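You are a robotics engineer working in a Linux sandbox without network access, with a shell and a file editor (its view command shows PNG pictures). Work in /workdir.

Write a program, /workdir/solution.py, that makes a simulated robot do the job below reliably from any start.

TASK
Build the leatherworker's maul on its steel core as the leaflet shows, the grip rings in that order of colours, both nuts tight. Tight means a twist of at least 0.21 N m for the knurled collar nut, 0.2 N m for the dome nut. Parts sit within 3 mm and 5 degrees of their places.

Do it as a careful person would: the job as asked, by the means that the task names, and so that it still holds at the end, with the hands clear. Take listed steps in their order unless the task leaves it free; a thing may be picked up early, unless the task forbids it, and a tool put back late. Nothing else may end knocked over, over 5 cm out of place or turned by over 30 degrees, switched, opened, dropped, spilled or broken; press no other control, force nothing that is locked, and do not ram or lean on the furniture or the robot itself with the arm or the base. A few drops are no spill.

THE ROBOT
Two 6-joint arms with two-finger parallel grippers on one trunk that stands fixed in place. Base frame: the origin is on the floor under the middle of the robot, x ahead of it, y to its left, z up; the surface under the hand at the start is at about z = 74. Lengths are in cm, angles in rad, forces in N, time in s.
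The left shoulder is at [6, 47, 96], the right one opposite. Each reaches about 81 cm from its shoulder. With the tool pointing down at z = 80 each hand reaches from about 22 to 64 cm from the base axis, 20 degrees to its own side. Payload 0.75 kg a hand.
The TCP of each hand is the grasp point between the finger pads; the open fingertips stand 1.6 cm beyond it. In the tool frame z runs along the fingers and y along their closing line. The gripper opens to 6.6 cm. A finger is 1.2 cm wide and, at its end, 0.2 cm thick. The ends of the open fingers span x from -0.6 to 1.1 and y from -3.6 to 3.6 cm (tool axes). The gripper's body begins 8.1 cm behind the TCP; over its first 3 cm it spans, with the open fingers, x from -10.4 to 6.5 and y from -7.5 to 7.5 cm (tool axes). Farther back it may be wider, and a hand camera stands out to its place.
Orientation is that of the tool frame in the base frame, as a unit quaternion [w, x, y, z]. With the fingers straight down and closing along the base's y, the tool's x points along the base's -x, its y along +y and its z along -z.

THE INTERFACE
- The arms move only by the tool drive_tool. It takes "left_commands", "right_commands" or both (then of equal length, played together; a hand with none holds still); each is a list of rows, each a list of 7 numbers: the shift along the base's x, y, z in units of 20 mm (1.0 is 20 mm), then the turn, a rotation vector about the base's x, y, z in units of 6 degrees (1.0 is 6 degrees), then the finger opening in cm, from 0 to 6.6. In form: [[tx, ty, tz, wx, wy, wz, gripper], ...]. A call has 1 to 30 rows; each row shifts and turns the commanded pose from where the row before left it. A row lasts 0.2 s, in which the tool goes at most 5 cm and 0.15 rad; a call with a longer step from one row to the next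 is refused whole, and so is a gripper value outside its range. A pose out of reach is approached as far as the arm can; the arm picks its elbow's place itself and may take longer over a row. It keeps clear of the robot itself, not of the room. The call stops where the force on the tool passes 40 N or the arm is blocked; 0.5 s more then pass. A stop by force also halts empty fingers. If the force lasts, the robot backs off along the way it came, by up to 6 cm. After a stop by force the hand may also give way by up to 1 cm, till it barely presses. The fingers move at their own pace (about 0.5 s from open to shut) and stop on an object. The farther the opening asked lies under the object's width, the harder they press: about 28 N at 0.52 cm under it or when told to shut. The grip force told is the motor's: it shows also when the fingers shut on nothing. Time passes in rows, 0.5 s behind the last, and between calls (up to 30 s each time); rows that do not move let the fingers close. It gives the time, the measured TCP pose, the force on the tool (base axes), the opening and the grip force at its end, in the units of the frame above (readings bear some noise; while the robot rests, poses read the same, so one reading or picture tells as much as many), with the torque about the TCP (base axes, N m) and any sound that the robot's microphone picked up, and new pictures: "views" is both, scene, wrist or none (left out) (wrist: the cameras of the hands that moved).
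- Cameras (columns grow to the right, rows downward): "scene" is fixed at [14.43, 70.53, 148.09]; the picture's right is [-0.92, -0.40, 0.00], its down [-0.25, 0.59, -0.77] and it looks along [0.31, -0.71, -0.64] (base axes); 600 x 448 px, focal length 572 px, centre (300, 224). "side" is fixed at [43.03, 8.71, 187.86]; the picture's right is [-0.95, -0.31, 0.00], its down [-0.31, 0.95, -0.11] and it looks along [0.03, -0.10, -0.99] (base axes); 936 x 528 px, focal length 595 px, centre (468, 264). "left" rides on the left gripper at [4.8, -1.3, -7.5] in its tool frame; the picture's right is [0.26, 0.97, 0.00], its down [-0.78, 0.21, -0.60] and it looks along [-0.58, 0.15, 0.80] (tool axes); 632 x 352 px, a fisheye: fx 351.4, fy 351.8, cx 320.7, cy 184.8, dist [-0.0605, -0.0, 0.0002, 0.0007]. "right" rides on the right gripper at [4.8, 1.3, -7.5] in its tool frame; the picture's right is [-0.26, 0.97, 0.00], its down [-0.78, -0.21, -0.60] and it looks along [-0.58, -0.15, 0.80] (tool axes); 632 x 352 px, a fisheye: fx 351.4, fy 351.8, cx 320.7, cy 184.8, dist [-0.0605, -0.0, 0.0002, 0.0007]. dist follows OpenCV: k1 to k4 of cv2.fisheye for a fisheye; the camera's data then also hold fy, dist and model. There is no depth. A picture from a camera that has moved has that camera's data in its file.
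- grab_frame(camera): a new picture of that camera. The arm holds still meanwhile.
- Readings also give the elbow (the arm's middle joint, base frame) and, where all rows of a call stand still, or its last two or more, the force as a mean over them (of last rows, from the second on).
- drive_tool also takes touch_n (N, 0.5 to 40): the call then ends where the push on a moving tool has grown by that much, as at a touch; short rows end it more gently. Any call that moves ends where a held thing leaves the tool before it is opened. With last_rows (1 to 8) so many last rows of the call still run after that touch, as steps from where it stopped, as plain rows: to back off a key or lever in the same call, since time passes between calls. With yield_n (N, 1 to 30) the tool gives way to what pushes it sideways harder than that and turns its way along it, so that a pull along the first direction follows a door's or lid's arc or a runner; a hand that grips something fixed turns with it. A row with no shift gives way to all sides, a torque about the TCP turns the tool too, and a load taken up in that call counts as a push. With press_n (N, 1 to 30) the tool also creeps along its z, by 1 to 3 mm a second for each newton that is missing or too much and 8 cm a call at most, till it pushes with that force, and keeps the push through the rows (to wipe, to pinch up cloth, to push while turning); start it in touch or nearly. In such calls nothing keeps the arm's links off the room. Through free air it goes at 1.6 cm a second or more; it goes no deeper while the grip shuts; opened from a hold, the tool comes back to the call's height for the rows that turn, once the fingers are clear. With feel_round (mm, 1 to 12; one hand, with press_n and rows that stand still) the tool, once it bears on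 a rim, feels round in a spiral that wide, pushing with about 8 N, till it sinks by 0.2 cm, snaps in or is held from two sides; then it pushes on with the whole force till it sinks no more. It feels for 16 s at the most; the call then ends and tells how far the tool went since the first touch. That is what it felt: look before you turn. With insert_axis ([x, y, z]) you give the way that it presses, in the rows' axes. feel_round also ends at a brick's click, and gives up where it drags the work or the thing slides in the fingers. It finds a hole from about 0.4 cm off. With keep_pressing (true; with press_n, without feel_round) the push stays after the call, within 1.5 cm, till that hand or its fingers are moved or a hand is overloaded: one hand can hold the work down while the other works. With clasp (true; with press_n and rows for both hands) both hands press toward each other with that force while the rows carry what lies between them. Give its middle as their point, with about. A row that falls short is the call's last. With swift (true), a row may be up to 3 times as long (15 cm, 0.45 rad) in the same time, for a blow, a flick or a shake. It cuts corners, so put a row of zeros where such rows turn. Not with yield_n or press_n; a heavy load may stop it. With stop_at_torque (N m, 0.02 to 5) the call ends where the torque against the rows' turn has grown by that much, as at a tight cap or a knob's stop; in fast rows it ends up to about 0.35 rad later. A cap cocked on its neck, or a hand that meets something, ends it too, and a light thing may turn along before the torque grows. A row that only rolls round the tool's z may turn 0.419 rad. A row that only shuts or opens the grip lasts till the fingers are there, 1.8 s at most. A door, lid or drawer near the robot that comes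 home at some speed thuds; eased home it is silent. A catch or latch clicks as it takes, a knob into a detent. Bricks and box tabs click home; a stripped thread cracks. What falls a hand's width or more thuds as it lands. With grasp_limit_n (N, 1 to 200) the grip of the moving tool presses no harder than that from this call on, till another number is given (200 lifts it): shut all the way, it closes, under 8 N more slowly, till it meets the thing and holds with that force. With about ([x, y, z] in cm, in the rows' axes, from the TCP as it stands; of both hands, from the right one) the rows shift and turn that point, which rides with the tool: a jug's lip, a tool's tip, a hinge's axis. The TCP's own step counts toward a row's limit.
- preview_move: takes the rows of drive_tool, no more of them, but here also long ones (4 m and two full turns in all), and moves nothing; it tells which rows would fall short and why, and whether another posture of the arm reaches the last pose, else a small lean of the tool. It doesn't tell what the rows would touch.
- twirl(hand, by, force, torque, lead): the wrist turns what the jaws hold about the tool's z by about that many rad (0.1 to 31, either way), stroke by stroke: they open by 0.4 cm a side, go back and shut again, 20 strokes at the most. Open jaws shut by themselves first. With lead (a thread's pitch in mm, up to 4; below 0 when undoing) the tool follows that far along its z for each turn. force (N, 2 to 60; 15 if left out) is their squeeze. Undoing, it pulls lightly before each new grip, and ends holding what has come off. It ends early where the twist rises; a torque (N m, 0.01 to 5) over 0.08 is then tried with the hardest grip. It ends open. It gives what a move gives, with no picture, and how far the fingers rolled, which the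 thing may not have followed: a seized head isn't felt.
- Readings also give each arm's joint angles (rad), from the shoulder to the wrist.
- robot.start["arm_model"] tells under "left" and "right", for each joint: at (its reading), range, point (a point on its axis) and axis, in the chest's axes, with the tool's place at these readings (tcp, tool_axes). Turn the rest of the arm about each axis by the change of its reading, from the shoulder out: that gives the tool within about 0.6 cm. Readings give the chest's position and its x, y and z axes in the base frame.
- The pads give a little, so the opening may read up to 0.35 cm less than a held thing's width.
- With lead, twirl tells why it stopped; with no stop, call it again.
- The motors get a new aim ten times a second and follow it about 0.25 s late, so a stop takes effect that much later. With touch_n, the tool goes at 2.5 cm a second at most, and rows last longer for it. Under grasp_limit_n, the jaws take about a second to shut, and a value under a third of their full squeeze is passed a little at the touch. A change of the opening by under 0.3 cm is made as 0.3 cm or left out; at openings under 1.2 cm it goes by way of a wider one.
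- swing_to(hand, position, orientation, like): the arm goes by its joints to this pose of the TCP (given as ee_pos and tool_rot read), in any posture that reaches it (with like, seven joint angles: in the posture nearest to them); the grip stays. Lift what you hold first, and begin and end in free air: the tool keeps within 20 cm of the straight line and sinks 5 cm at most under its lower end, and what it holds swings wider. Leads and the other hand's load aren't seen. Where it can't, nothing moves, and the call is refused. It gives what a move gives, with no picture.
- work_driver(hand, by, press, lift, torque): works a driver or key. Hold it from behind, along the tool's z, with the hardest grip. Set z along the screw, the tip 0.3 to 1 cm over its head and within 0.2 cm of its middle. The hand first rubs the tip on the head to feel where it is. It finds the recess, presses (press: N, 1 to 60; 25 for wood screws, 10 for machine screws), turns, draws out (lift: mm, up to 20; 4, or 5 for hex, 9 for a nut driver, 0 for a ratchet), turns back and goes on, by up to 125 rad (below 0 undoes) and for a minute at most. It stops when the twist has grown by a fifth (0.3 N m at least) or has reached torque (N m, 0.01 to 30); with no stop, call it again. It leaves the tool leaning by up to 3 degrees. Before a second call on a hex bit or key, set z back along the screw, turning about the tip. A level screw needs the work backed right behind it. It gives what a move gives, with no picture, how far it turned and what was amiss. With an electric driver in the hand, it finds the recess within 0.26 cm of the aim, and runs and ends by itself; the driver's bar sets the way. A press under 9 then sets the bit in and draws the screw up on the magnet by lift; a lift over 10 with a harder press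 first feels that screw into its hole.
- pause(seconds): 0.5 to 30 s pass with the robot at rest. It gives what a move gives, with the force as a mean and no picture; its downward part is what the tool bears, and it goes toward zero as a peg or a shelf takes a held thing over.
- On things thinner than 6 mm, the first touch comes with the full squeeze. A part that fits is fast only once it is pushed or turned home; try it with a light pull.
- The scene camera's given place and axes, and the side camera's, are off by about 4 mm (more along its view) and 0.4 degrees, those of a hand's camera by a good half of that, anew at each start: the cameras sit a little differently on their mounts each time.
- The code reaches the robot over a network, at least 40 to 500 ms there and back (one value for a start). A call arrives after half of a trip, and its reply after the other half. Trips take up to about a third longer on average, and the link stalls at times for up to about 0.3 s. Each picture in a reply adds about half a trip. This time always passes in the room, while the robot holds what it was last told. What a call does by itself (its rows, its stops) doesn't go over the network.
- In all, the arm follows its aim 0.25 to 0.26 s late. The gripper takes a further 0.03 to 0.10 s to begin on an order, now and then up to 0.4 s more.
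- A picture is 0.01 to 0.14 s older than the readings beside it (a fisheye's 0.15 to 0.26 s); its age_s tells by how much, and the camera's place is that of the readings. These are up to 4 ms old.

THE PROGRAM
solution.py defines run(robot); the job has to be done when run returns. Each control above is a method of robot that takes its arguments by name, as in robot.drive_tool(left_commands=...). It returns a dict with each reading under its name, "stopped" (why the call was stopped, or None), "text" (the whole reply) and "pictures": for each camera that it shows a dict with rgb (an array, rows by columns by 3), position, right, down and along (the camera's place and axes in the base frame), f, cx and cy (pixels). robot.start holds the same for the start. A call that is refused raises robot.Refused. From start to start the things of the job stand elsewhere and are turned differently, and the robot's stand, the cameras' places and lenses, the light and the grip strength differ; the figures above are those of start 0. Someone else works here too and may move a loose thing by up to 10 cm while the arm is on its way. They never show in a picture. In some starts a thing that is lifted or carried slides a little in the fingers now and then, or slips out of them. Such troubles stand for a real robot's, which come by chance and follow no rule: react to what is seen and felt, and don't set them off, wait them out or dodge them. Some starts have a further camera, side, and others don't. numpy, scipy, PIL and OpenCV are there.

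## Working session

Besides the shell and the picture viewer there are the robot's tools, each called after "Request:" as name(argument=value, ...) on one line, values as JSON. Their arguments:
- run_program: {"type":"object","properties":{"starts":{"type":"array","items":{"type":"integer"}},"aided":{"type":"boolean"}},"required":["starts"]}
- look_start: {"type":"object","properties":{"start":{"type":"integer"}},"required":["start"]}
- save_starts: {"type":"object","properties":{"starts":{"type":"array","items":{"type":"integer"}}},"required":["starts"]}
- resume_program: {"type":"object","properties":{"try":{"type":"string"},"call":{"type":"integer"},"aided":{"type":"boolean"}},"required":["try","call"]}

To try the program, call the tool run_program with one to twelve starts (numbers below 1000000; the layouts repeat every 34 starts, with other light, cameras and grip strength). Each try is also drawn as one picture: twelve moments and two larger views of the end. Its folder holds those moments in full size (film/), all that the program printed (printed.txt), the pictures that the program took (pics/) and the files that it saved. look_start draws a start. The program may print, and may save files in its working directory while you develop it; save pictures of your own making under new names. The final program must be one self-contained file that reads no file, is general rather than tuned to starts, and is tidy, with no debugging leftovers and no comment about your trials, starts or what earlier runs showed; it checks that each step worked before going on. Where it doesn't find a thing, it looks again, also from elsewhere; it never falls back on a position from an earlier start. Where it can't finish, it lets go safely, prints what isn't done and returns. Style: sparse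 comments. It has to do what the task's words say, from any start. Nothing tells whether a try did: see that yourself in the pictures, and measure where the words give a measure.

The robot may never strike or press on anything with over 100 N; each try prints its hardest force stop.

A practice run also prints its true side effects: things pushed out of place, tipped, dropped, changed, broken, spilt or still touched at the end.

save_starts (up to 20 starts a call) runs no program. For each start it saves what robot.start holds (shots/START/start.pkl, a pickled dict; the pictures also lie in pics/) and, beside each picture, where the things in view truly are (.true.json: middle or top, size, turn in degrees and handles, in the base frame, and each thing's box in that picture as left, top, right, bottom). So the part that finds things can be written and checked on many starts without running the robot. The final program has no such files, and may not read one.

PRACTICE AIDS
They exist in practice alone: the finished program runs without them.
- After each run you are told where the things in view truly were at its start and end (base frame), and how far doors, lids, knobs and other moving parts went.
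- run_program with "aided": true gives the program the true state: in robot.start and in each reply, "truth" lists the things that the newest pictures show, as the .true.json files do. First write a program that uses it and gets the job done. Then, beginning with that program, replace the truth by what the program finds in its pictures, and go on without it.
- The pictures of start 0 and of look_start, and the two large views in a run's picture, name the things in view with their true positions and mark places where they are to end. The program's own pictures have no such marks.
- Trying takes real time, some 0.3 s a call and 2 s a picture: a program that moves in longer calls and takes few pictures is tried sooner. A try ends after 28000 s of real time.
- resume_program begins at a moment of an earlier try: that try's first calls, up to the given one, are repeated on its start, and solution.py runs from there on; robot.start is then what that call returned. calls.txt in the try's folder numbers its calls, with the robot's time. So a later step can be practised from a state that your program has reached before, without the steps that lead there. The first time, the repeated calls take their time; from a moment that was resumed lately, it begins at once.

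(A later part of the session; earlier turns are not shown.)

```bash
cd /workdir; grep -v '^   \[' runs/009_start12/log.txt | grep -n -A200 'foot collar' | grep -v ' T ' | sed -n '1,75p' | cut -c1-200
```

```text
138: foot collar nut 9.4 [-0.05  0.14  0.13] 0.43 [1.]
139-sweep 75.0 [ 75. -75.]
141: foot collar nut 9.53 [-0.11 -0.12 -0.19] 0.32 [1.]
142-0 foot 9.43 False w 3.13 24.7 [1.8 1.7 0.6] [0.09 0.15 0.06] 264.1
143-     None [0.02 0.07 0.25] [-0.19 -0.03  0.25] [-1.8 -5.9  3.1] [-0.02  0.02  0.13] 3.11 []
145: foot collar nut 9.36 [-0.06  0.05  0.01] 0.38 [0.89]
146-1 foot 9.36 True w 3.11 24.9 [-5.  -2.7  1.8] [-0.02 -0.06 -0.02] 277.3
147-     None [0.01 0.04 0.08] [ 0.01 -0.01  0.42] [-2.7 -4.8  1.6] [ 0.   -0.07  0.16] 3.11 []
149: foot collar nut 9.29 [-0.06 -0.13  0.01] 0.36 [0.93]
150-2 foot 9.3 True w 3.1 25.0 [-4.7 -1.7  2.6] [-0.08 -0.03 -0.06] 292.2
151-     None [-0.04 -0.03 -0.  ] [ 0.2  -0.06 -0.04] [-2.2 -5.8  1.1] [ 0.05 -0.01  0.15] 3.1 []
153: foot collar nut 9.22 [-0.07 -0.04 -0.03] 0.31 [0.95]
154-3 foot 9.21 True w 3.1 24.3 [ 0.9  0.9 -0.4] [-0.01 -0.01 -0.11] 309.1
155-     None [-0.04  0.01  0.08] [-0.02  0.02  0.06] [-3.3 -4.6  1.2] [0.07 0.05 0.17] 3.1 []
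157: foot collar nut 9.13 [-0.07 -0.1  -0.01] 0.25 [1.]
158-4 foot 9.13 True w 3.1 25.1 [-1.1 -1.9  5.2] [-0.02 -0.03  0.04] 323.1
159-     None [ 0.   -0.02 -0.03] [0.13 0.14 0.29] [-3.3 -4.9  0.4] [ 0.02 -0.04  0.12] 3.1 []
161: foot collar nut 9.06 [-0.09  0.04  0.02] 0.33 [0.91]
162-5 foot 9.07 True w 3.11 25.0 [-0.3 -1.5  4. ] [ 0.06 -0.1   0.02] 337.5
163-     None [-0.02 -0.    0.01] [ 0.27  0.18 -0.06] [-0.7 -4.5 -0.3] [ 0.13 -0.08  0.19] 3.11 []
165: foot collar nut 8.99 [-0.1  -0.13  0.01] 0.33 [0.95]
166-6 foot 9.0 True w 3.11 25.1 [-7.1 -2.3  2.6] [-0.03 -0.05 -0.02] 351.9
167-     None [0.03 0.01 0.08] [-0.15  0.15  0.05] [-3.8 -6.   0.9] [-0.02 -0.04  0.16] 3.11 []
169: foot collar nut 8.93 [-0.09 -0.12 -0.01] 0.35 [0.95]
170-7 foot 8.92 True w 3.11 25.3 [-3.3 -1.9  3.6] [-0.05 -0.08  0.  ] 366.3
171-     None [ 0.03  0.06 -0.06] [-0.07  0.11  0.18] [-2.6 -4.2 -0.6] [ 0.11 -0.08  0.19] 3.11 []
173: foot collar nut 8.85 [-0.08 -0.18 -0.06] 0.34 [1.]
174-8 foot 8.82 True w 3.1 25.1 [-3.5 -1.8  3.5] [ 0.03 -0.08 -0.04] 381.1
175-     None [ 0.03 -0.04  0.02] [0.2  0.13 0.21] [-2.7 -5.   0.2] [ 0.13 -0.12  0.23] 3.1 []
177: foot collar nut 8.75 [-0.1  -0.13  0.05] 0.38 [0.95]
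178-9 foot 8.78 True w 3.1 24.9 [-4.2 -0.8  2.6] [ 0.   -0.16 -0.13] 397.2
179-     None [ 0.01  0.03 -0.03] [-0.02  0.02  0.07] [-2.1 -4.9 -0.6] [ 0.15 -0.07  0.17] 3.1 []
181: foot collar nut 8.7 [-0.07 -0.19 -0.08] 0.35 [1.]
182-10 foot 8.66 True w 3.1 24.9 [-1.9 -1.1  3.8] [-0.01 -0.09 -0.09] 411.6
183-     None [0.   0.03 0.04] [-0.   -0.15 -0.02] [-2.  -4.7  0.5] [ 0.04 -0.08  0.18] 3.1 []
185: foot collar nut 8.59 [-0.08 -0.18 -0.03] 0.38 [0.98]
186-11 foot 8.57 True w 3.11 24.7 [ 0.3 -1.9  3.2] [-0.09 -0.04  0.05] 426.4
187-     None [-0.09  0.05 -0.1 ] [0.06 0.02 0.61] [ 3.3  1.5 -4.5] [0.13 0.02 0.14] 3.11 []
188-     None [-0.07  0.1  -0.11] [-0.19 -0.07  0.3 ] [ 3.8  1.4 -5.3] [ 0.   -0.06  0.07] 3.11 []
189-     None [-0.01  0.1  -0.09] [-0.09  0.24  0.34] [-2.3 -0.6  1.1] [0.02 0.06 0.1 ] 3.11 []
190-     None [-0.03  0.05 -0.06] [ 0.02 -0.12  0.05] [-0.8 -2.4  0.1] [0.12 0.01 0.12] 3.11 []
191-     None [-0.01 -0.01 -0.08] [ 0.13 -0.1   0.24] [-1.3 -3.5 -0.6] [ 0.13 -0.13  0.17] 3.1 []
193: foot collar nut 8.5 [-0.08 -0.15 -0.04] 0.33 [0.98]
194-12 foot 8.48 True w 3.11 24.7 [ 0.6 -1.2  1.7] [-0.01 -0.15 -0.03] 444.4
195-     None [-0.06  0.12 -0.01] [0.06 0.11 0.48] [ 3.6  1.4 -3.6] [0.06 0.02 0.15] 3.11 []
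196-     None [-0.08  0.06  0.03] [-0.08  0.07  0.24] [ 5.3  2.8 -4.9] [ 0.12 -0.08  0.08] 3.11 []
197-     None [-0.11  0.04  0.05] [-0.24 -0.12  0.47] [-0.9 -1.4  1. ] [0.02 0.06 0.08] 3.11 []
198-     None [-0.03  0.03  0.04] [-0.14 -0.11  0.07] [-2.2 -3.3  0.7] [0.07 0.08 0.12] 3.11 []
199-     None [ 0.04 -0.01  0.06] [-0.11  0.06  0.01] [-1.9 -5.1  0.2] [ 0.07 -0.05  0.16] 3.11 []
201: foot collar nut 8.41 [-0.05 -0.15  0.03] 0.32 [0.98]
202-13 foot 8.42 True w 3.11 25.2 [-8.5 -4.   2.8] [-0.05 -0.03 -0.1 ] 461.6
203-     None [-0.1   0.02  0.06] [-0.26 -0.49  0.62] [ 5.1  1.2 -3.8] [-0.03 -0.08  0.16] 3.11 []
204-     None [-0.1   0.07  0.08] [-0.45 -0.31  0.16] [ 4.4  3.2 -4.5] [ 0.06 -0.17  0.08] 3.11 []
205-     None [-0.09  0.04  0.11] [-0.37  0.24  0.12] [-1.2 -1.5  0.9] [0.   0.07 0.09] 3.11 []
206-     None [-0.03  0.09  0.09] [-0.12 -0.1   0.24] [-0.6 -2.9  0.6] [0.06 0.08 0.15] 3.11 []
207-     None [0.04 0.05 0.07] [-0.11 -0.03  0.19] [-3.1 -4.8  2.4] [-0.02 -0.01  0.2 ] 3.11 []
209: foot collar nut 8.35 [-0.06 -0.17 -0.02] 0.35 [0.98]
210-14 foot 8.34 True w 3.1 24.8 [-5.6 -3.1  3.1] [-0.09 -0.02  0.01] 478.9
211-     None [-0.11 -0.01  0.08] [ 0.   -0.31  0.28] [ 4.5  1.1 -4. ] [ 0.11 -0.1   0.13] 3.1 []
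212-     None [-0.06  0.09  0.09] [-0.13 -0.32  0.37] [ 1.9 -0.3 -3.8] [-0.02 -0.13  0.16] 3.1 []
213-     None [-0.08  0.12  0.1 ] [-0.6  -0.29  0.59] [-1.6 -1.9  1.4] [-0.07  0.11  0.28] 3.1 []
214-     None [-0.02  0.15  0.11] [-0.26 -0.09  0.42] [-2.9 -2.5  2.2] [0.09 0.05 0.22] 3.11 []
215-     None [-0.03  0.19  0.17] [-0.49 -0.    0.48] [-2.6 -4.   1.5] [0.1  0.01 0.35] 3.11 []
217: foot collar nut 8.4 [ 0.04 -0.05  0.1 ] 0.48 [1.]
218-fetch black ring [ 35.11 -33.83  74.55] [0. 0. 1.] right True 1.01 490.7
220-locate black ring right [ 0.01  0.11 -0.  ] 0.6 [1.]
221-fetch black ring [ 35.12 -33.72  74.55] [0. 0. 1.] right True 1.01 502.7
222- at None [-0.05 -0.02 -0.05] [-2.1 -0.6  1.2] 35.0 [ 0.35  0.35  2.64 -0.17 -0.46  0.04]
223- width 2.84 [ 0.04 -0.01 -0.04] 25.3
225- held [ 0.07 -0.06  0.07] [-0.05 -0.92  0.04] 0.74 [0.79] 2.84 1
227- held [ 0.03 -0.   -0.02] [-0.18  0.25  0.12] 0.75 [0.83] 2.84 1
229- held [-0.    0.01  0.01] [ 0.17 -0.28 -0.12] 0.72 [0.75] 2.84 1
230- tip [0.73 0.43] [ 50.97 -13.4   96.8 ] [ 0.02  0.01 -0.  ]
231- over True (0, 0) 0.0 [ 0.62  0.32  1.47  0.05  0.74 -0.02]
232-  sink [ 0.01 -0.04  0.64] [-3.72  0.04 -0.4 ]
```

```bash
cd /workdir; for s in 12 3; do echo == $s; grep -v '^   \[' runs/009_start$s/log.txt | grep -A300 'fetch dome' | grep -v ' T ' | awk '/ foot 2[01]\.[0-9]* (True|False)/{n++} n<3||/foot 20\.[0-7]/{p=1} n>=3&&/foot (21|20\.[89])/{p=0} p' | cut -c1-170 | awk '{a[NR]=$0} END{for(i=1;i<=NR;i++) if(i<=30||i>NR-32) print a[i]}'; done; grep -v '^   \[' runs/009_start3/log.txt | grep -B26 'fetch black' | head -28 | grep -v ' T ' | cut -c1-170
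```

```text
== 12
fetch dome nut [ 48.39 -29.9   76.25] [ 0. -0.  1.] right True 1.66 1074.4
identify dome nut right [ 48.29 -29.87  76.25] [-0.14 -0.12  0.98] [0.49 0.53] [(array([-0., -0.,  1.]), np.float64(0.42)), (array([-0. , -1. ,  0.1]), np.float64(0.25)),
fetch dome nut [ 48.29 -29.87  76.25] [-0.14 -0.12  0.98] right True 1.58 1081.5
 at None [-0.06 -0.01  0.02] [-3.   0.   2.4] 35.0 [ 0.22  0.52  2.21 -0.77 -0.46  0.4 ]
 width 2.5 [-0.06  0.05  0.04] 25.0
 held [ 0.19 -0.05 -0.07] [-0.92  6.44  0.64] 0.56 [0.75] 2.5 1
 held [-0.07 -0.02  0.07] [ 1.11  1.97 -1.03] 0.61 [0.73] 2.5 1
 held [-0.04  0.03 -0.1 ] [ 0.05  0.07 -0.05] 0.57 [0.7] 2.5 1
 tip [0 0] [ 50.94 -13.39  96.8 ] [0. 0. 0.]
 over True (0, 0) 0.0 [ 0.62  0.25  1.64  0.08  0.48 -0.05]
  sink [-0.02 -0.02  0.53] [ 3.92 -0.44 -2.1 ]
  sink [ 0.05 -0.06  0.56] [0.84 0.12 0.8 ]
  sink [-0.01 -0.07  0.39] [ 0.96 -0.22  1.  ]
  sink [-0.04 -0.06 -0.21] [-2.48 -0.14 -0.8 ]
  sink [-0.02 -0.05 -0.29] [-1.14  0.48  0.6 ]
  sink [ 0.01 -0.03 -0.3 ] [-1.36  1.02  2.5 ]
  sink [ 0.01 -0.01 -0.31] [-4.36  0.52  3.5 ]
  sink [ 0.03 -0.01 -0.32] [-3.34  0.38  5.3 ]
  sink [ 0.08 -0.02 -0.32] [-5.94  1.58  6.8 ]
 held [0.12 0.02 0.05] [-0.87 -3.04  0.79] 0.36 [0.75] 2.5 6
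 in [ 0.32  0.03 -0.26] [-5.1 -3.5  8. ]
 held [-0.06  0.02  0.04] [-0.24  0.13  0.2 ] 0.53 [0.71] 2.5 1
 tip [0 0] [ 50.94 -13.39  96.8 ] [0. 0. 0.]
 over False (0.14, 0) 0.0 [ 0.63  0.27  1.59  0.02  0.56 -0.01]
  sink [-0.    0.07  0.54] [-1.56  0.42 -1.9 ]
  sink [0.01 0.08 0.53] [-1.22 -0.46  0.3 ]
  sink [-0.04  0.11  0.31] [-4.22 -0.46 -2.  ]
  sink [0.04 0.13 0.17] [-1.4 -0.7  0.3]
  sink [-0.03  0.13 -0.18] [-4.58 -0.44 -1.  ]
  sink [ 0.02  0.1  -0.21] [-5.26 -1.18  0.7 ]
     None [0.03 0.01 0.06] [-0.03 -0.16  0.1 ] [-1.6 -3.7  0.4] [-0.07  0.02  0.15] 2.48 []
     None [ 0.01 -0.03  0.06] [ 0.1  -0.19  0.21] [-1.6 -5.6  1.1] [-0.03 -0.05  0.14] 2.48 []
 foot dome nut 20.72 [-0.03  0.04  0.02] 0.19 [0.93]
12 foot 20.72 True w 2.5 25.2 [-4.  -2.3  2.1] [-0.11  0.1   0.15] 1345.8
     None [-0.09  0.04 -0.02] [ 0.13 -0.36  0.5 ] [ 4.7  1.7 -3.2] [ 0.1  -0.01  0.14] 2.5 []
     None [-0.03 -0.02  0.01] [-0.13 -0.14  0.2 ] [ 4.7  2.6 -3.1] [ 0.03 -0.15  0.07] 2.5 []
     None [0.05 0.03 0.01] [-0.1  -0.27  0.26] [-0.7 -1.4  1.7] [-0.05  0.09  0.09] 2.5 []
     None [ 0.08  0.03 -0.  ] [-0.1  -0.15  0.19] [-2.1 -3.7  2. ] [-0.07  0.06  0.17] 2.5 []
     None [ 0.08 -0.05  0.  ] [ 0.03 -0.08 -0.04] [-2.4 -5.8  0.8] [0.1  0.02 0.18] 2.5 []
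 foot dome nut 20.67 [-0.04 -0.   -0.01] 0.17 [0.9]
13 foot 20.67 True w 2.5 25.3 [-0.8 -1.2  3.2] [-0.01 -0.09  0.  ] 1365.1
     None [-0.07 -0.04  0.05] [ 0.18 -0.31  0.43] [ 5.3  2.1 -2.8] [ 0.08 -0.02  0.15] 2.5 []
     None [-0.04  0.01  0.04] [ 0.32 -0.66  0.03] [ 5.3  3.8 -2.7] [ 0.09 -0.11  0.13] 2.5 []
     None [-0.03  0.03  0.05] [ 0.   -0.41  0.03] [-0.8 -2.1  2. ] [-0.13  0.04  0.11] 2.5 []
     None [0.   0.03 0.06] [ 0.12 -0.33 -0.07] [ 0.1 -3.7  1.4] [-0.03  0.    0.17] 2.5 []
     None [-0.03  0.07  0.07] [-0.1  -0.3   0.22] [-2.2 -4.5  1.3] [ 0.03 -0.07  0.26] 2.48 []
 foot dome nut 20.62 [-0.03 -0.04 -0.02] 0.18 [0.9]
14 foot 20.62 True w 2.5 25.3 [-7.9 -3.   0.5] [-0.02 -0.06 -0.11] 1382.2
     None [-0.07 -0.03 -0.01] [-0.08 -0.03  0.23] [ 4.5  1.3 -3.8] [ 0.04 -0.01  0.2 ] 2.52 []
     None [-0.06  0.04  0.03] [-0.18 -0.53  0.33] [ 6.1  3.1 -2.7] [ 0.09 -0.17  0.17] 2.52 []
     None [-0.08  0.03 -0.01] [-0.15 -0.45  0.05] [-2.3 -1.8  2.6] [-0.07  0.11  0.21] 2.5 []
     None [-0.17  0.06 -0.  ] [ 0.08 -0.23  0.36] [-0.9 -3.7  1.5] [0.01 0.04 0.23] 2.48 []
     None [-0.07  0.07 -0.01] [ 0.01 -0.25  0.33] [-2.9 -4.3  0.1] [0.03 0.02 0.27] 2.5 []
 foot dome nut 20.57 [-0.03 -0.03  0.04] 0.21 [0.9]
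15 foot 20.57 False w 2.5 25.2 [-1.4 -0.2  2. ] [-0.12 -0.05 -0.1 ] 1402.7
     None [-0.07  0.05 -0.05] [ 0.19 -0.46  0.13] [ 6.1  1.6 -2.9] [ 0.06 -0.03  0.29] 2.52 []
     None [-0.03  0.04 -0.04] [ 0.15 -0.44  0.35] [ 3.3  2.2 -3.5] [ 0.01 -0.11  0.2 ] 2.5 []
     None [ 0.04  0.08 -0.06] [-0.17 -0.27  0.36] [-1.6 -2.1 -0.1] [-0.09  0.08  0.18] 2.48 []
     None [-0.02  0.06 -0.06] [ 0.15 -0.31  0.26] [-0.8 -2.9 -0.6] [-0.03  0.05  0.32] 2.5 []
     None [ 0.03  0.07 -0.02] [ 0.05 -0.08  0.11] [-3.  -3.8 -0.3] [ 0.14 -0.03  0.24] 2.5 []
 foot dome nut 20.6 [-0.01  0.04 -0.  ] 0.35 [1.]
END 1423.1 Thu Dec 31 00:16:33 2026 43.23
== 3
fetch dome nut [ 42.61 -14.53  76.25] [-0. -0.  1.] right True 1.68 1209.4
identify dome nut right [ 42.56 -14.53  76.32] [ 0.06 -0.01  1.  ] [0.59 0.67] [(array([ 0., -0.,  1.]), np.float64(0.55)), (array([ 0.1, -0. ,  1. ]), np.float64(0.63))]
fetch dome nut [ 42.56 -14.53  76.32] [ 0.06 -0.01  1.  ] right True 1.66 1214.5
 at None [-0.01 -0.05 -0.02] [ 0.2 -0.3  1.5] 30.0 [ 0.78  0.57  1.87 -0.56  0.31  1.02]
 width 2.5 [-0.02  0.05 -0.01] 33.1
 held [0.14 0.   0.05] [ 3.09 -3.46 -1.79] 0.5 [0.75] 2.5 1
 held [-0.04 -0.    0.01] [-0.35 -0.4   0.15] 0.51 [0.71] 2.5 1
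 held [ 0.05  0.02 -0.1 ] [  0.46 -12.9   -1.03] 0.31 [0.77] 2.5 6
 tip [0 0] [ 50.87 -13.6   96.8 ] [0. 0. 0.]
 over False (0, 0) 0.0 [0.6  0.53 1.07 0.11 1.24 0.03]
  sink [-0.01 -0.02  0.31] [-6.18  0.74 -2.4 ]
  sink [0.   0.01 0.08] [-5.84  0.86 -1.6 ]
  sink [0.02 0.01 0.08] [-1.76  0.81  0.2 ]
  sink [ 0.07 -0.01 -0.24] [-0.92  0.44  0.  ]
  sink [ 0.16 -0.06 -0.31] [-3.5  -0.01  1.7 ]
  sink [ 0.16 -0.07 -0.31] [0.36 0.48 6.2 ]
  sink [ 0.2  -0.07 -0.31] [-5.1  -0.32  2.9 ]
  sink [ 0.2  -0.06 -0.31] [-1.96 -0.29  6.5 ]
  sink [ 0.23 -0.05 -0.31] [-6.2   0.38  7.3 ]
 held [-0.22  0.07  0.  ] [ -0.07 -12.26  -0.86] 0.31 [0.71] 2.54 4
 in [ 0.37  0.01 -0.22] [-5.2 -3.4  7.3]
MISHAP Traceback (most recent call last):
  File "solution.py", line 1445, in engage
    self.line(arm, *planner.on_core(held, CORE_TOP + 1.1, yaw), pace=0.8, still=2)
    ~~~~~~~~~^^^^^^^^^^^^^^^^^^^^^^^^^^^^^^^^^^^^^^^^^^^^^^^^^^^^^^^^^^^^^^^^^^^^^
  File "solution.py", line 1215, in line
    raise Mishap(f"a place is out of the {arm.name} arm's reach")
<run_path>.Mishap: a place is out of the right arm's reach

 held [ 0.02 -0.07 -0.07] [-0.53  1.22  0.09] 0.29 [0.73] 2.52 1
 start 10 None [-0.03 -0.1   0.06] [-6.8 -5.5 -0.4] [-0.23  0.17  0.06]
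 foot dome nut 21.5 [ 0.05  0.02 -0.13] 0.48 [0.82]
sweep 80.0 [ 75. -75.]
 foot dome nut 21.37 [-0.01  0.   -0.01] 0.31 [0.81]
0 foot 21.36 True w 2.47 33.1 [-3.9 -0.8  0.1] [ 0.04  0.05 -0.09] 1416.8
     None [0.1  0.02 0.02] [-0.25 -0.03 -0.11] [-2.7 -6.2  1.7] [-0.08 -0.02  0.11] 2.47 []
 foot dome nut 21.31 [-0.    0.03 -0.  ] 0.35 [0.85]
1 foot 21.31 True w 2.47 32.9 [6.  0.9 1. ] [0.05 0.04 0.05] 1430.8
     None [ 0.03 -0.07 -0.03] [ 0.03 -0.06  0.31] [-3.4 -5.1  1.1] [-0.01 -0.05  0.14] 2.47 []
 foot dome nut 21.26 [-0.02  0.06  0.02] 0.33 [0.89]
12 foot 20.75 True w 2.5 32.8 [-5.5 -2.9  1.1] [-0.02  0.    0.03] 1587.9
     None [-0.05 -0.02  0.06] [ 0.16 -0.21  0.24] [ 5.   2.8 -1.8] [0.12 0.01 0.14] 2.5 []
     None [-0.03 -0.07  0.08] [ 0.12 -0.32  0.35] [ 4.2  3.2 -2.7] [ 0.15 -0.11  0.11] 2.5 []
     None [ 0.02 -0.1   0.1 ] [-0.15 -0.51  0.36] [-2.3 -1.5  1.3] [-0.02  0.04  0.1 ] 2.5 []
     None [ 0.02 -0.16  0.1 ] [-0.15 -0.35  0.18] [-2.  -3.7  1.5] [-0.08  0.06  0.15] 2.5 []
     None [ 0.03 -0.14  0.13] [-0.12 -0.    0.33] [-3.5 -3.9  1.2] [-0.02  0.13  0.14] 2.5 []
 foot dome nut 20.7 [ 0.    0.05 -0.01] 0.16 [1.]
13 foot 20.7 True w 2.47 32.9 [ 0.3 -1.2  1.6] [-0.12 -0.05  0.02] 1606.6
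     None [-0.04 -0.05  0.01] [-0.07 -0.1   0.12] [ 5.4  1.  -2.5] [-0.07  0.04  0.06] 2.47 []
     None [-0.05 -0.09  0.03] [ 0.12 -0.32  0.36] [ 3.3  2.6 -1.8] [0.08 0.   0.09] 2.47 []
     None [ 0.02 -0.08  0.01] [-0.18 -0.44  0.19] [-2.4 -2.7  2. ] [-0.16  0.11  0.13] 2.47 []
     None [ 0.02 -0.08  0.05] [-0.28 -0.02  0.35] [-1.7 -3.   0.5] [ 0.01 -0.02  0.2 ] 2.47 []
     None [ 0.01 -0.01  0.05] [-0.01  0.29  0.5 ] [-2.5 -4.7  0. ] [-0.01 -0.06  0.27] 2.5 []
 foot dome nut 20.65 [-0.06 -0.02 -0.03] 0.19 [0.89]
14 foot 20.65 True w 2.47 33.6 [6.5 1.3 0.5] [ 0.   -0.01  0.02] 1625.3
     None [-0.07 -0.13 -0.07] [-0.18 -0.28  0.5 ] [ 4.7  1.7 -0.6] [ 0.03 -0.02  0.21] 2.5 []
     None [-0.11 -0.06 -0.12] [-0.38 -0.4   0.4 ] [4.1 3.  0.5] [ 0.07 -0.11  0.27] 2.52 []
     None [-0.13 -0.04 -0.1 ] [-0.46 -0.08  0.62] [-2.2 -2.1  0.7] [-0.08  0.1   0.22] 2.5 []
     None [-0.05 -0.   -0.07] [-0.19 -0.03  0.43] [-2.2 -2.2 -0.9] [0.01 0.06 0.32] 2.47 []
     None [0.01 0.02 0.02] [-0.38 -0.02  0.46] [-2.8 -4.3  0.5] [0.02 0.03 0.38] 2.5 []
 foot dome nut 20.6 [-0.01  0.02  0.05] 0.35 [1.]
END 1645.3 Thu Dec 31 00:18:05 2026 69.55
 foot collar nut 8.59 [-0.03 -0.12 -0.  ] 0.36 [1.]
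12 foot 8.59 True w 3.12 32.5 [-6.9 -1.4  1.5] [ 0.02 -0.03 -0.11] 578.5
     None [-0.1  -0.08 -0.06] [-0.38 -0.2   0.15] [ 4.7  1.5 -4.3] [ 0.  -0.1  0.1] 3.12 []
     None [-0.11 -0.02 -0.04] [-0.61  0.25  0.39] [ 5.6  1.7 -4.5] [ 0.12 -0.1   0.08] 3.1 []
     None [-0.09 -0.   -0.04] [-0.4   0.3   0.06] [-0.5 -1.9  0.3] [0.01 0.1  0.08] 3.1 []
     None [-0.08  0.04 -0.04] [-0.15  0.42  0.03] [-1.8 -3.3  0.6] [0.12 0.19 0.14] 3.1 []
     None [-0.04  0.05 -0.02] [-0.13  0.12  0.08] [-2.  -3.7 -0.5] [ 0.1  -0.02  0.17] 3.1 []
 foot collar nut 8.52 [-0.05 -0.04  0.  ] 0.29 [0.89]
13 foot 8.52 True w 3.12 33.1 [-3.2 -1.6  4.8] [ 0.   -0.03 -0.07] 595.9
     None [-0.11  0.05 -0.13] [-0.4   0.3   0.03] [ 4.4  1.5 -4.4] [0.1  0.11 0.09] 3.12 []
     None [-0.07  0.06 -0.14] [-0.13  0.29 -0.02] [ 4.8  2.7 -4.3] [ 0.14 -0.01  0.06] 3.1 []
     None [-0.14  0.04 -0.08] [-0.33  0.32 -0.03] [ 1.4 -0.3 -0.1] [0.07 0.04 0.09] 3.12 []
     None [-0.06  0.02 -0.1 ] [-0.19  0.17 -0.12] [-0.6 -3.  -0.5] [ 0.14 -0.08  0.11] 3.12 []
     None [-0.04  0.02 -0.09] [-0.03  0.19 -0.03] [-0.5 -3.2  0. ] [ 0.21 -0.11  0.14] 3.12 []
 foot collar nut 8.44 [-0.02 -0.1   0.  ] 0.35 [0.93]
14 foot 8.44 True w 3.1 32.7 [-3.5 -0.6  2.3] [-0.04 -0.03  0.03] 613.4
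     None [-0.09  0.06 -0.13] [-0.56 -0.24  0.21] [ 6.8  2.8 -4.3] [ 0.12 -0.15  0.12] 3.1 []
     None [-0.09  0.03 -0.11] [-0.56  0.07  0.03] [ 5.   3.6 -5.1] [ 0.18 -0.13  0.09] 3.1 []
     None [-0.09 -0.01 -0.1 ] [-0.56  0.1   0.34] [ 0.5 -1.5  0.2] [-0.02  0.1   0.39] 3.1 []
     None [-0.12  0.07 -0.05] [-0.77  0.2   0.45] [-0.8 -3.  -0.1] [0.1  0.11 0.41] 3.07 []
     None [-0.02  0.11  0.02] [-0.46  0.31  0.39] [-2.6 -3.5  1.2] [ 0.09 -0.02  0.37] 3.1 []
 foot collar nut 8.4 [ 0.   -0.07  0.18] 0.43 [1.]
fetch black ring [ 34.77 -43.37  74.55] [-0. -0.  1.] right True 0.99 624.8
```

```bash
cd /workdir; for s in 12 3; do echo == $s; grep -B2 ' foot collar' runs/009_start$s/log.txt | grep ' T ' | grep -o "('nut'[^)]*)" | tr '\n' ' '; echo; grep -B2 ' foot dome' runs/009_start$s/log.txt | grep ' T ' | grep -o "('nut'[^)]*)" | tr '\n' ' '; echo; done; cat runs/009_start3/printed.txt | head; grep -c . runs/009_start3/calls.txt; grep -n 'grasp_limit' runs/009_start3/calls.txt | sed -n '1,3p;26,34p' | cut -c1-200
```

```text
== 12
('nut', [51.0, -13.5, 85.3], 0, -51.0) ('nut', [51.0, -13.5, 85.3], 0, -51.0) ('nut', [51.0, -13.5, 85.3], 0, 159.0) ('nut', [51.0, -13.5, 85.2], 0, 9.0) ('nut', [51.0, -13.5, 85.1], 0, -141.0) ('nut', [51.0, -13.5, 85.1], 0, 70.0) ('nut', [51.0, -13.5, 85.0], 0, -80.0) ('nut', [51.0, -13.5, 84.9], 0, 131.0) ('nut', [51.0, -13.5, 84.8], 0, -19.0) ('nut', [51.0, -13.5, 84.8], 0, -170.0) ('nut', [51.0, -13.5, 84.7], 0, 41.0) ('nut', [51.0, -13.5, 84.6], 0, -109.0) ('nut', [51.0, -13.5, 84.5], 0, 101.0) ('nut', [51.0, -13.5, 84.5], 0, -48.0) ('nut', [51.0, -13.5, 84.4], 0, 164.0) ('nut', [51.0, -13.5, 84.3], 0, 14.0) ('nut', [51.0, -13.5, 84.3], 0, -58.0) 
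('nut', [51.0, -13.5, 97.5], 0, 99.0) ('nut', [51.0, -13.5, 97.5], 0, 99.0) ('nut', [51.0, -13.5, 97.5], 0, -49.0) ('nut', [51.0, -13.5, 97.4], 0, 161.0) ('nut', [51.0, -13.5, 97.4], 0, 11.0) ('nut', [51.0, -13.5, 97.3], 0, -139.0) ('nut', [51.0, -13.5, 97.3], 0, 72.0) ('nut', [51.0, -13.5, 97.2], 0, -78.0) ('nut', [51.0, -13.5, 97.2], 0, 133.0) ('nut', [51.0, -13.5, 97.1], 0, -16.0) ('nut', [51.0, -13.5, 97.1], 0, -166.0) ('nut', [51.0, -13.5, 97.0], 0, 43.0) ('nut', [51.0, -13.5, 97.0], 0, -105.0) ('nut', [51.0, -13.5, 96.9], 0, 106.0) ('nut', [51.0, -13.5, 96.9], 0, -43.0) ('nut', [51.0, -13.5, 96.8], 0, 179.0) ('nut', [51.0, -13.5, 96.8], 0, 172.0) ('nut', [51.0, -13.5, 96.8], 0, 167.0) 
== 3
('nut', [51.0, -13.5, 85.3], 0, -52.0) ('nut', [51.0, -13.5, 85.3], 0, -52.0) ('nut', [51.0, -13.5, 85.3], 0, 158.0) ('nut', [51.0, -13.5, 85.2], 0, 8.0) ('nut', [51.0, -13.5, 85.1], 0, -141.0) ('nut', [51.0, -13.5, 85.1], 0, 69.0) ('nut', [51.0, -13.5, 85.0], 0, -81.0) ('nut', [51.0, -13.5, 84.9], 0, 130.0) ('nut', [51.0, -13.5, 84.8], 0, -19.0) ('nut', [51.0, -13.5, 84.8], 0, -170.0) ('nut', [51.0, -13.5, 84.7], 0, 41.0) ('nut', [51.0, -13.5, 84.6], 0, -109.0) ('nut', [51.0, -13.5, 84.6], 0, 101.0) ('nut', [51.0, -13.5, 84.5], 0, -48.0) ('nut', [51.0, -13.5, 84.4], 0, 164.0) ('nut', [51.0, -13.5, 84.3], 0, 13.0) ('nut', [51.0, -13.5, 84.3], 0, -83.0) 
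('nut', [51.0, -13.5, 97.5], 0, 114.0) ('nut', [51.0, -13.5, 97.5], 0, 114.0) ('nut', [51.0, -13.5, 97.5], 0, -36.0) ('nut', [51.0, -13.5, 97.4], 0, 174.0) ('nut', [51.0, -13.5, 97.4], 0, 26.0) ('nut', [51.0, -13.5, 97.3], 0, -124.0) ('nut', [51.0, -13.5, 97.3], 0, 86.0) ('nut', [51.0, -13.5, 97.2], 0, -64.0) ('nut', [51.0, -13.5, 97.2], 0, 147.0) ('nut', [51.0, -13.5, 97.1], 0, -2.0) ('nut', [51.0, -13.5, 97.1], 0, -152.0) ('nut', [51.0, -13.5, 97.0], 0, 60.0) ('nut', [51.0, -13.5, 97.0], 0, -90.0) ('nut', [51.0, -13.5, 96.9], 0, 119.0) ('nut', [51.0, -13.5, 96.9], 0, -31.0) ('nut', [51.0, -13.5, 96.8], 0, -175.0) ('nut', [51.0, -13.5, 96.8], 0, 172.0) 
974
```

```bash
cd /workdir; for s in 2 16 0; do echo == $s; grep -v '^   \[' runs/009_start$s/log.txt | grep -E 'stock.*(plate|False)|^fetch|^locate|identify|Mishap:|Trouble|^ at| width| put' | cut -c1-190 | head -32; done
```

```text
== 2
  stock True plate [39.07 11.14 75.6 ] [ 0. -0.  1.] 0.36
  stock False dome nut [45.2  49.33 75.32] [-0.92 -0.4  -0.03] 0.3
  stock False plate [ 72.75 -29.82  76.3 ] [-0.91 -0.4   0.04] 0.28
  stock False plate [72.83 -1.86 76.3 ] [ 0.23 -0.97 -0.04] 0.27
  stock False head [ 73.46 -20.14  76.79] [ 0. -1.  0.] 0.24
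  stock False head [ 73.58 -39.98  76.78] [ 0.   -1.    0.01] 0.22
  stock False plate [65.59 18.98 75.77] [0.74 0.   0.67] 0.22
  stock False dome nut [56.82 42.16 75.05] [0. 0. 1.] 0.21
  stock False dome nut [47.35 42.92 75.3 ] [-0.38 -0.92  0.01] 0.2
  stock False dome nut [63.07 50.03 75.3 ] [-0.7  -0.71  0.  ] 0.19
  stock False plate [67.07 32.24 74.53] [ 0.41 -0.01  0.91] 0.12
  stock False plate [ 38.94 -34.22  77.5 ] [1.   0.01 0.06] 0.12
  stock False head [ 60.57 -28.21  78.01] [ 0.01 -1.    0.  ] 0.1
  stock False plate [53.42 -7.09 77.51] [ 0.94 -0.35 -0.  ] 0.1
fetch head [51.51  9.37 78.5 ] [-0.  0.  1.] right True 2.79 79.2
locate head right [-0.02 -0.05 -0.  ] 0.48 [1.]
fetch head [51.49  9.32 78.5 ] [-0.  0.  1.] right True 2.77 92.8
 at None [-0.04 -0.03 -0.03] [-2.9 -3.2  2. ] 65.0 [ 0.96  1.06  1.1   0.98 -0.26 -0.88]
 width 5.54 [-0.07  0.02 -0.05] 23.2
fetch plate [39.07 11.14 75.6 ] [ 0. -0.  1.] right True 1.86 146.6
locate plate right [-0.04  0.14  0.  ] 0.46 [1.]
fetch plate [39.04 11.28 75.6 ] [ 0. -0.  1.] right True 1.86 152.3
 at None [ 0.14  0.   -0.12] [-3.4 -4.5  1.8] 45.0 [ 0.97  1.    1.14  0.84  0.39 -1.13]
 width 4.54 [ 0.28  0.09 -0.06] 23.0
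<run_path>.Mishap: the plate isn't seen in its place
  stock False dome nut [45.17 49.31 75.32] [-0.91 -0.4  -0.03] 0.28
  stock False plate [ 74.46 -29.39  74.4 ] [0. 0. 1.] 0.24
  stock False plate [ 73.21 -42.68  76.3 ] [-0.23 -0.97  0.08] 0.23
  stock False plate [ 72.55 -18.98  76.3 ] [ 0.99  0.02 -0.11] 0.23
  stock False dome nut [47.11 43.32 75.29] [-0.73  0.69 -0.04] 0.21
  stock False dome nut [56.84 42.11 75.05] [0. 0. 1.] 0.21
  stock False plate [72.97 -1.83 76.28] [ 0.24 -0.97 -0.01] 0.2
== 16
  stock True plate [38.46 11.03 75.28] [-0.46  0.01  0.89] 0.57
  stock False head [ 74.23 -19.49  76.78] [ 0.02 -1.    0.02] 0.29
  stock False plate [ 73.84 -25.59  76.3 ] [-0.89 -0.45  0.06] 0.28
  stock False dome nut [46.15 49.1  75.31] [ 0.38 -0.93 -0.02] 0.26
  stock False plate [73.9   2.53 76.31] [ 0.08 -1.    0.01] 0.25
  stock False head [ 75.08 -35.42  76.78] [ 0.   -1.    0.03] 0.24
  stock False plate [66.36 32.14 75.13] [ 0.62 -0.03  0.79] 0.24
  stock False dome nut [47.6  43.28 75.3 ] [-0.7   0.71 -0.08] 0.24
  stock False head [ 73.82 -11.94  76.79] [ 0.03 -1.    0.02] 0.23
  stock False dome nut [57.35 42.08 75.05] [-0.  0.  1.] 0.21
  stock False plate [66.67 25.57 75.05] [0.72 0.   0.7 ] 0.19
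  stock False collar nut [63.45 50.02 75.59] [ 1. -0.  0.] 0.18
  stock False plate [ 73.82 -15.92  76.3 ] [ 0.02 -1.    0.02] 0.16
  stock False plate [74.52 -8.34 76.31] [ 1.   -0.01  0.05] 0.14
  stock False plate [42.68 28.95 77.51] [ 0.87 -0.49  0.08] 0.1
fetch head [61.97  6.21 78.5 ] [-0. -0.  1.] left False 3.83 39.9
locate head left [-0.    0.04 -0.  ] 0.46 [1.]
fetch head [61.96  6.25 78.5 ] [0. 0. 1.] left False 3.83 100.5
 at None [-0.02  0.03  0.  ] [ 1.8 -0.7 -1.8] 40.0 [-0.64  1.    0.95  0.14  0.52 -0.21]
 width 5.52 [-0.03  0.02  0.05] 22.6
 put [29.  -1.5 77.3] None [ 0.04 -0.04  0.12] [-0.4  2.8  7.5]
fetch head [29.  -1.5 77.3] [0. 0. 1.] right True 1.9 96.4
locate head right [0.03 0.28 0.  ] 0.51 [1.]
fetch head [29.03 -1.22 77.3 ] [0. 0. 1.] right True 1.9 142.5
 at None [ 0.08  0.   -0.05] [-2.2 -3.1  2.8] 60.0 [ 0.88  0.64  2.05  2.17  0.72 -2.67]
 width 5.52 [ 0.13  0.01 -0.06] 22.6
fetch plate [38.46 11.03 75.28] [-0.46  0.01  0.89] right True 4.49 196.1
identify plate right [38.41 11.17 75.32] [-0.42 -0.03  0.91] [0.55 0.5 ] [(array([-0.4, -0. ,  0.9]), np.float64(0.53)), (array([-0.4, -0. ,  0.9]), np.float64(0.52)), (array([-0.4, -0. ,  0
fetch plate [38.41 11.17 75.32] [-0.42 -0.03  0.91] right True 3.86 205.6
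 at None [-0.1   0.02  0.03] [-2.3 -4.4  3. ] 45.0 [ 1.15  0.96  1.42  0.78 -0.38 -0.98]
 width 4.48 [-0.06  0.04  0.03] 23.5
<run_path>.Mishap: the plate isn't seen in its place
== 0
  stock True plate [52.57  9.55 75.6 ] [ 0. -0.  1.] 0.61
  stock False head [ 73.52 -18.72  76.79] [ 0.03 -1.    0.01] 0.27
  stock False dome nut [47.12 43.54 75.29] [-0.65  0.75 -0.08] 0.25
  stock False dome nut [45.61 49.27 75.31] [-0.02 -1.    0.01] 0.25
  stock False plate [74.44  7.39 76.29] [ 0.02 -1.    0.  ] 0.24
  stock False plate [ 66.45 -39.    74.86] [ 0.74 -0.01  0.68] 0.22
  stock False plate [65.99 30.46 75.3 ] [ 0.72 -0.    0.69] 0.22
  stock False plate [72.56 -9.93 76.3 ] [ 0.98  0.02 -0.18] 0.21
  stock False head [72.7   4.23 76.78] [ 0.1  -0.99 -0.05] 0.2
  stock False head [ 75.52 -22.59  76.8 ] [ 0.91 -0.38  0.15] 0.2
  stock False dome nut [56.84 42.28 75.05] [0. 0. 1.] 0.19
  stock False plate [ 75.44 -33.84  76.3 ] [ 0. -1. -0.] 0.18
  stock False head [ 73.77 -29.74  76.8 ] [ 0.04 -1.    0.  ] 0.17
  stock False dome nut [63.13 50.36 75.3 ] [-0.93 -0.37 -0.  ] 0.17
  stock False dome nut [51.39 44.3  75.3 ] [-1.    0.03 -0.  ] 0.16
  stock False head [41.9  30.48 78.  ] [ 1.   -0.    0.01] 0.13
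fetch head [61.17  9.47 78.5 ] [-0.  0.  1.] left False 3.72 39.6
locate head left [-0.11  0.05 -0.  ] 0.47 [1.]
fetch head [61.06  9.52 78.5 ] [0. 0. 1.] left False 3.72 98.6
 at None [-0.23  0.17 -0.38] [ 1.7 -1.6  0.8] 30.0 [-0.6   1.01  0.86  0.04  0.78 -0.08]
<run_path>.Mishap: the fingers don't get round the head
  stock True plate [52.56  9.5  75.6 ] [ 0. -0.  1.] 0.61
  stock False dome nut [45.69 49.27 75.31] [ 0.39 -0.92 -0.01] 0.28
  stock False head [ 73.44 -18.79  76.78] [-0.   -1.    0.01] 0.26
  stock False dome nut [47.11 43.48 75.3 ] [-0.69  0.72 -0.08] 0.23
  stock False plate [72.61 -9.82 76.3 ] [-0.92 -0.36  0.14] 0.2
  stock False head [72.87  4.15 76.78] [-0.05 -0.99  0.12] 0.19
  stock False plate [79.36  7.64 76.29] [ 0.03 -1.   -0.01] 0.19
  stock False dome nut [56.87 42.29 75.05] [0. 0. 1.] 0.19
  stock False plate [ 75.57 -12.04  76.31] [-0.04 -1.    0.02] 0.19
  stock False dome nut [63.08 50.34 75.31] [-1.   -0.01 -0.01] 0.18
  stock False plate [66.2  31.26 75.14] [ 0.75 -0.    0.66] 0.18
```

```bash
cd /workdir; for s in 3 12; do echo == $s; grep -v '^   \[' runs/009_start$s/log.txt | grep -E '^ tip|^ over|^ in |Mishap:| foot .*(ring|pom|head|pla)' | cut -c1-110 | paste - - - - | sed 's/\t/ |/g' | cut -c1-260; done
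```

```text
== 3
<run_path>.Mishap: the head has slipped out | tip [0 0] [ 50.88 -13.54  96.8 ] [0. 0. 0.] | over True (0, 0) -50.0 [ 0.93  0.41  1.4  -1.05  1.11  1.64] | in [-0.17  0.05 -0.75] [-1.4 -0.1 -1. ]
 foot head 1.0 [-0.04  0.1   0.12] 0.43 [0.75] | tip [0.35 0.52] [ 50.87 -13.52  96.8 ] [ 0.    0.02 -0.  ] | over False (0, 0) 20.0 [ 0.52  0.31  1.56  0.54  0.65 -0.73] | in [-0.04 -0.08 -0.7 ] [-3.4 -2.  -1.6]
 foot plate 7.6 [-0.07 -0.04  0.09] 0.45 [1.] |<run_path>.Mishap: the collar nut isn't where it was | tip [0.84 0.81] [ 50.9  -13.52  96.8 ] [ 0.02 -0.01 -0.  ] | over True (0, 0) -10.0 [ 0.68  0.3   1.55 -0.24  0.61  0.45]
 in [-0.13  0.02 -0.79] [-1.2 -0.3  0.1] | tip [0.76 0.59] [ 50.86 -13.54  96.8 ] [-0.04  0.01  0.  ] | over False (0, 0) 0.0 [0.63 0.33 1.45 0.02 0.78 0.05] | in [ 0.02  0.02 -0.85] [-0.9 -0.8  0.7]
 foot black ring 9.8 [0.03 0.08 0.02] 0.41 [1.] | tip [1.   0.85] [ 50.86 -13.54  96.8 ] [ 0.  0. -0.] | over True (0, 0) -10.0 [ 0.68  0.3   1.55 -0.21  0.64  0.41] | in [ 0.2  -0.02 -0.79] [-3.6 -2.5 -0.6]
 foot brown ring 10.9 [ 0.   -0.02  0.04] 0.42 [1.] | tip [0.89 0.56] [ 50.87 -13.54  96.8 ] [ 0.01 -0.   -0.  ] | over True (0, 0) 0.0 [0.63 0.34 1.46 0.02 0.74 0.05] | in [ 0.22  0.06 -0.87] [-1.9 -1.5  0.6]
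 foot beige ring 12.0 [-0.06  0.05  0.1 ] 0.51 [1.] | tip [0.78 0.74] [ 50.94 -13.55  96.8 ] [ 0.05 -0.05 -0.  ] | over True (0, 0) 0.0 [0.63 0.38 1.36 0.03 0.89 0.04] | in [ 0.04  0.11 -0.96] [-1.5 -1.3  0.4]
 foot red ring 13.1 [0.02 0.07 0.06] 0.61 [1.] | tip [0.93 0.61] [ 50.87 -13.56  96.8 ] [-0.07  0.03  0.  ] | over True (0, 0) 0.0 [0.63 0.33 1.47 0.03 0.74 0.04] | in [ 0.04  0.1  -0.96] [-1.6 -1.4  0.7]
 foot beige ring 14.2 [-0.08 -0.07  0.09] 0.5 [1.] | tip [0.82 0.68] [ 50.9  -13.58  96.8 ] [ 0.02 -0.03 -0.  ] | over True (0, 0) 0.0 [0.63 0.38 1.36 0.03 0.89 0.04] | in [ 0.03  0.13 -0.99] [-1.4 -1.6  0.5]
 foot red ring 15.3 [-0.02  0.    0.05] 0.67 [1.] | tip [0.73 0.53] [ 50.88 -13.55  96.8 ] [-0.    0.04  0.  ] | over True (0, 0) 0.0 [0.63 0.38 1.36 0.03 0.88 0.04] | in [-0.04  0.06 -0.99] [-3.  -1.3 -1.2]
 foot beige ring 16.4 [-0.08 -0.09  0.12] 0.5 [1.] | tip [0.88 0.41] [ 50.86 -13.56  96.8 ] [-0.02 -0.    0.  ] | over True (0, 0) 0.0 [0.63 0.4  1.33 0.04 0.93 0.04] | in [ 0.04  0.03 -0.92] [-1.7 -1.6  0.1]
 foot brown ring 17.5 [-0.02 -0.01  0.06] 0.42 [1.] | tip [0.88 0.28] [ 50.87 -13.57  96.8 ] [ 0. -0.  0.] | over True (0, 0) 0.0 [0.63 0.39 1.34 0.02 0.91 0.05] | in [-0.03 -0.06 -0.81] [-3.5 -1.8 -0.7]
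 foot black ring 18.6 [-0.03 -0.02  0.01] 0.46 [1.] | tip [0.   0.14] [ 50.87 -13.6   96.8 ] [-0.02 -0.03 -0.  ] | over True (0, 0) 0.0 [0.62 0.24 1.66 0.06 0.47 0.04] | in [ 0.2   0.01 -0.03] [-3.2 -1.9  9.4]
 tip [0.   0.17] [ 50.87 -13.6   96.8 ] [0. 0. 0.] | over False (0.14, 0) 0.0 [0.62 0.25 1.65 0.07 0.48 0.01] | in [-0.02  0.11 -1.1 ] [-1.  -1.5 -0.1] | foot pommel 19.7 [0.05 0.09 0.04] 0.29 [1.]
 tip [0 0] [ 50.87 -13.6   96.8 ] [0. 0. 0.] | over False (0, 0) 0.0 [0.6  0.53 1.07 0.11 1.24 0.03] | in [ 0.37  0.01 -0.22] [-5.2 -3.4  7.3] |<run_path>.Mishap: a place is out of the right arm's reach
 tip [0 0] [ 50.87 -13.6   96.8 ] [0. 0. 0.] | over False (0, 0) 0.0 [0.61 0.54 1.05 0.08 1.26 0.04] | in [ 0.32  0.05 -0.21] [-0.6 -0.9  7.7] | tip [0 0] [ 50.87 -13.6   96.8 ] [0. 0. 0.]
 over False (0.14, 0) 0.0 [0.61 0.58 0.96 0.08 1.35 0.04] | in [ 0.16  0.05 -0.3 ] [-2.4 -2.7 10.4] | |
== 12
 tip [0 0] [ 50.93 -13.38  96.8 ] [0. 0. 0.] | over True (0, 0) -50.0 [ 0.95  0.42  1.49 -1.21  1.1   1.73] | in [-0.03 -0.16 -0.89] [-1.6 -1.2 -2. ] | foot head 1.0 [-0.22  0.08 -0.14] 0.62 [0.7]
 tip [0.27 1.  ] [ 50.92 -13.4   96.8 ] [-0.03 -0.01  0.  ] | over True (0, 0) 40.0 [ 0.42  0.38  1.46  0.81  0.91 -1.3 ] | in [-0.08  0.09 -0.83] [ 0.2 -0.6  0.5] | foot plate 7.6 [-0.02 -0.05  0.05] 0.43 [1.]
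 tip [0. 1.] [ 50.96 -13.42  96.8 ] [ 0.03 -0.04 -0.  ] | over True (0, 0) -40.0 [ 0.85  0.37  1.53 -0.9   0.85  1.41] | in [-0.1  -0.27 -1.06] [-3.1 -3.6 -1.4] | tip [0.73 0.43] [ 50.97 -13.4   96.8 ] [ 0.02  0.01 -0.  ]
 over True (0, 0) 0.0 [ 0.62  0.32  1.47  0.05  0.74 -0.02] | in [ 0.29  0.15 -0.85] [-1.2 -1.2  1.4] | foot black ring 9.8 [-0.03  0.03  0.04] 0.42 [1.] | tip [0.75 0.58] [ 50.96 -13.4   96.8 ] [-0.  0.  0.]
 over True (0, 0) 0.0 [ 0.62  0.33  1.46  0.06  0.76 -0.03] | in [-0.08  0.07 -1.03] [-2.8 -2.5 -0.3] | foot brown ring 10.9 [0.04 0.07 0.03] 0.46 [1.] | tip [1.   0.68] [ 50.93 -13.39  96.8 ] [-0.02  0.02  0.  ]
 over True (0, 0) 0.0 [ 0.63  0.33  1.48  0.02  0.72 -0.01] | in [ 0.01  0.06 -0.81] [-5.1 -3.1 -0.4] | foot beige ring 12.0 [-0.09 -0.04  0.08] 0.48 [1.] | tip [0.92 0.36] [ 50.93 -13.39  96.8 ] [-0. -0.  0.]
 over True (0, 0) 20.0 [ 0.51  0.28  1.62  0.66  0.57 -0.9 ] | in [ 0.16 -0.22 -0.82] [-3.9 -2.9  0.6] | foot red ring 13.1 [ 0.01 -0.01  0.06] 0.57 [1.] | tip [0.7  0.28] [ 50.96 -13.4   96.8 ] [ 0.02 -0.03 -0.  ]
 over True (0, 0) 20.0 [ 0.51  0.28  1.6   0.62  0.61 -0.86] | in [ 0.01  0.07 -0.92] [-1.2 -0.3  0.8] | foot beige ring 14.2 [-0.01 -0.05  0.08] 0.43 [1.] | tip [1.   0.75] [ 50.94 -13.43  96.8 ] [-0.03 -0.01  0.  ]
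 over True (0, 0) 0.0 [ 0.62  0.38  1.34  0.07  0.92 -0.04] | in [-0.01  0.06 -0.96] [-2.7 -1.1  0. ] | foot red ring 15.3 [-0.    0.03  0.06] 0.62 [1.] | tip [0.78 0.5 ] [ 50.94 -13.4   96.8 ] [0.01 0.02 0.  ]
 over True (0, 0) 0.0 [ 0.63  0.38  1.37  0.04  0.88 -0.02] | in [-0.19  0.08 -0.97] [-0.3 -1.   0.2] | foot beige ring 16.4 [-0.08 -0.02  0.11] 0.5 [1.] | tip [1.   0.64] [ 50.89 -13.37  96.8 ] [-0.02  0.05  0.  ]
 over True (0, 0) 0.0 [ 0.63  0.25  1.67  0.04  0.41 -0.02] | in [-0.28 -0.12 -1.05] [-3.3 -1.7 -0.3] | foot brown ring 17.5 [0.12 0.01 0.06] 0.51 [1.] | tip [0.87 0.24] [ 50.94 -13.39  96.8 ] [ 0.02 -0.04 -0.  ]
 over False (0, 0) 0.0 [ 0.62  0.37  1.37  0.06  0.86 -0.02] | in [-0.07  0.05 -0.9 ] [-1.  -1.1  0.2] | foot black ring 18.6 [0.02 0.02 0.06] 0.46 [1.] | tip [0. 0.] [ 50.94 -13.39  96.8 ] [0. 0. 0.]
 over True (0, 0) 0.0 [ 0.63  0.4   1.3   0.04  0.96 -0.01] | in [ 0.25  0.04 -0.72] [-0.6  0.   1.8] | foot pommel 19.7 [0.14 0.11 0.01] 0.42 [1.] | tip [0 0] [ 50.94 -13.39  96.8 ] [0. 0. 0.]
 over True (0, 0) 0.0 [ 0.62  0.25  1.64  0.08  0.48 -0.05] | in [ 0.32  0.03 -0.26] [-5.1 -3.5  8. ] | tip [0 0] [ 50.94 -13.39  96.8 ] [0. 0. 0.] | over False (0.14, 0) 0.0 [ 0.63  0.27  1.59  0.02  0.56 -0.01]
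 in [ 0.25  0.04 -0.24] [-3.8 -4.   7.6] | | |
```

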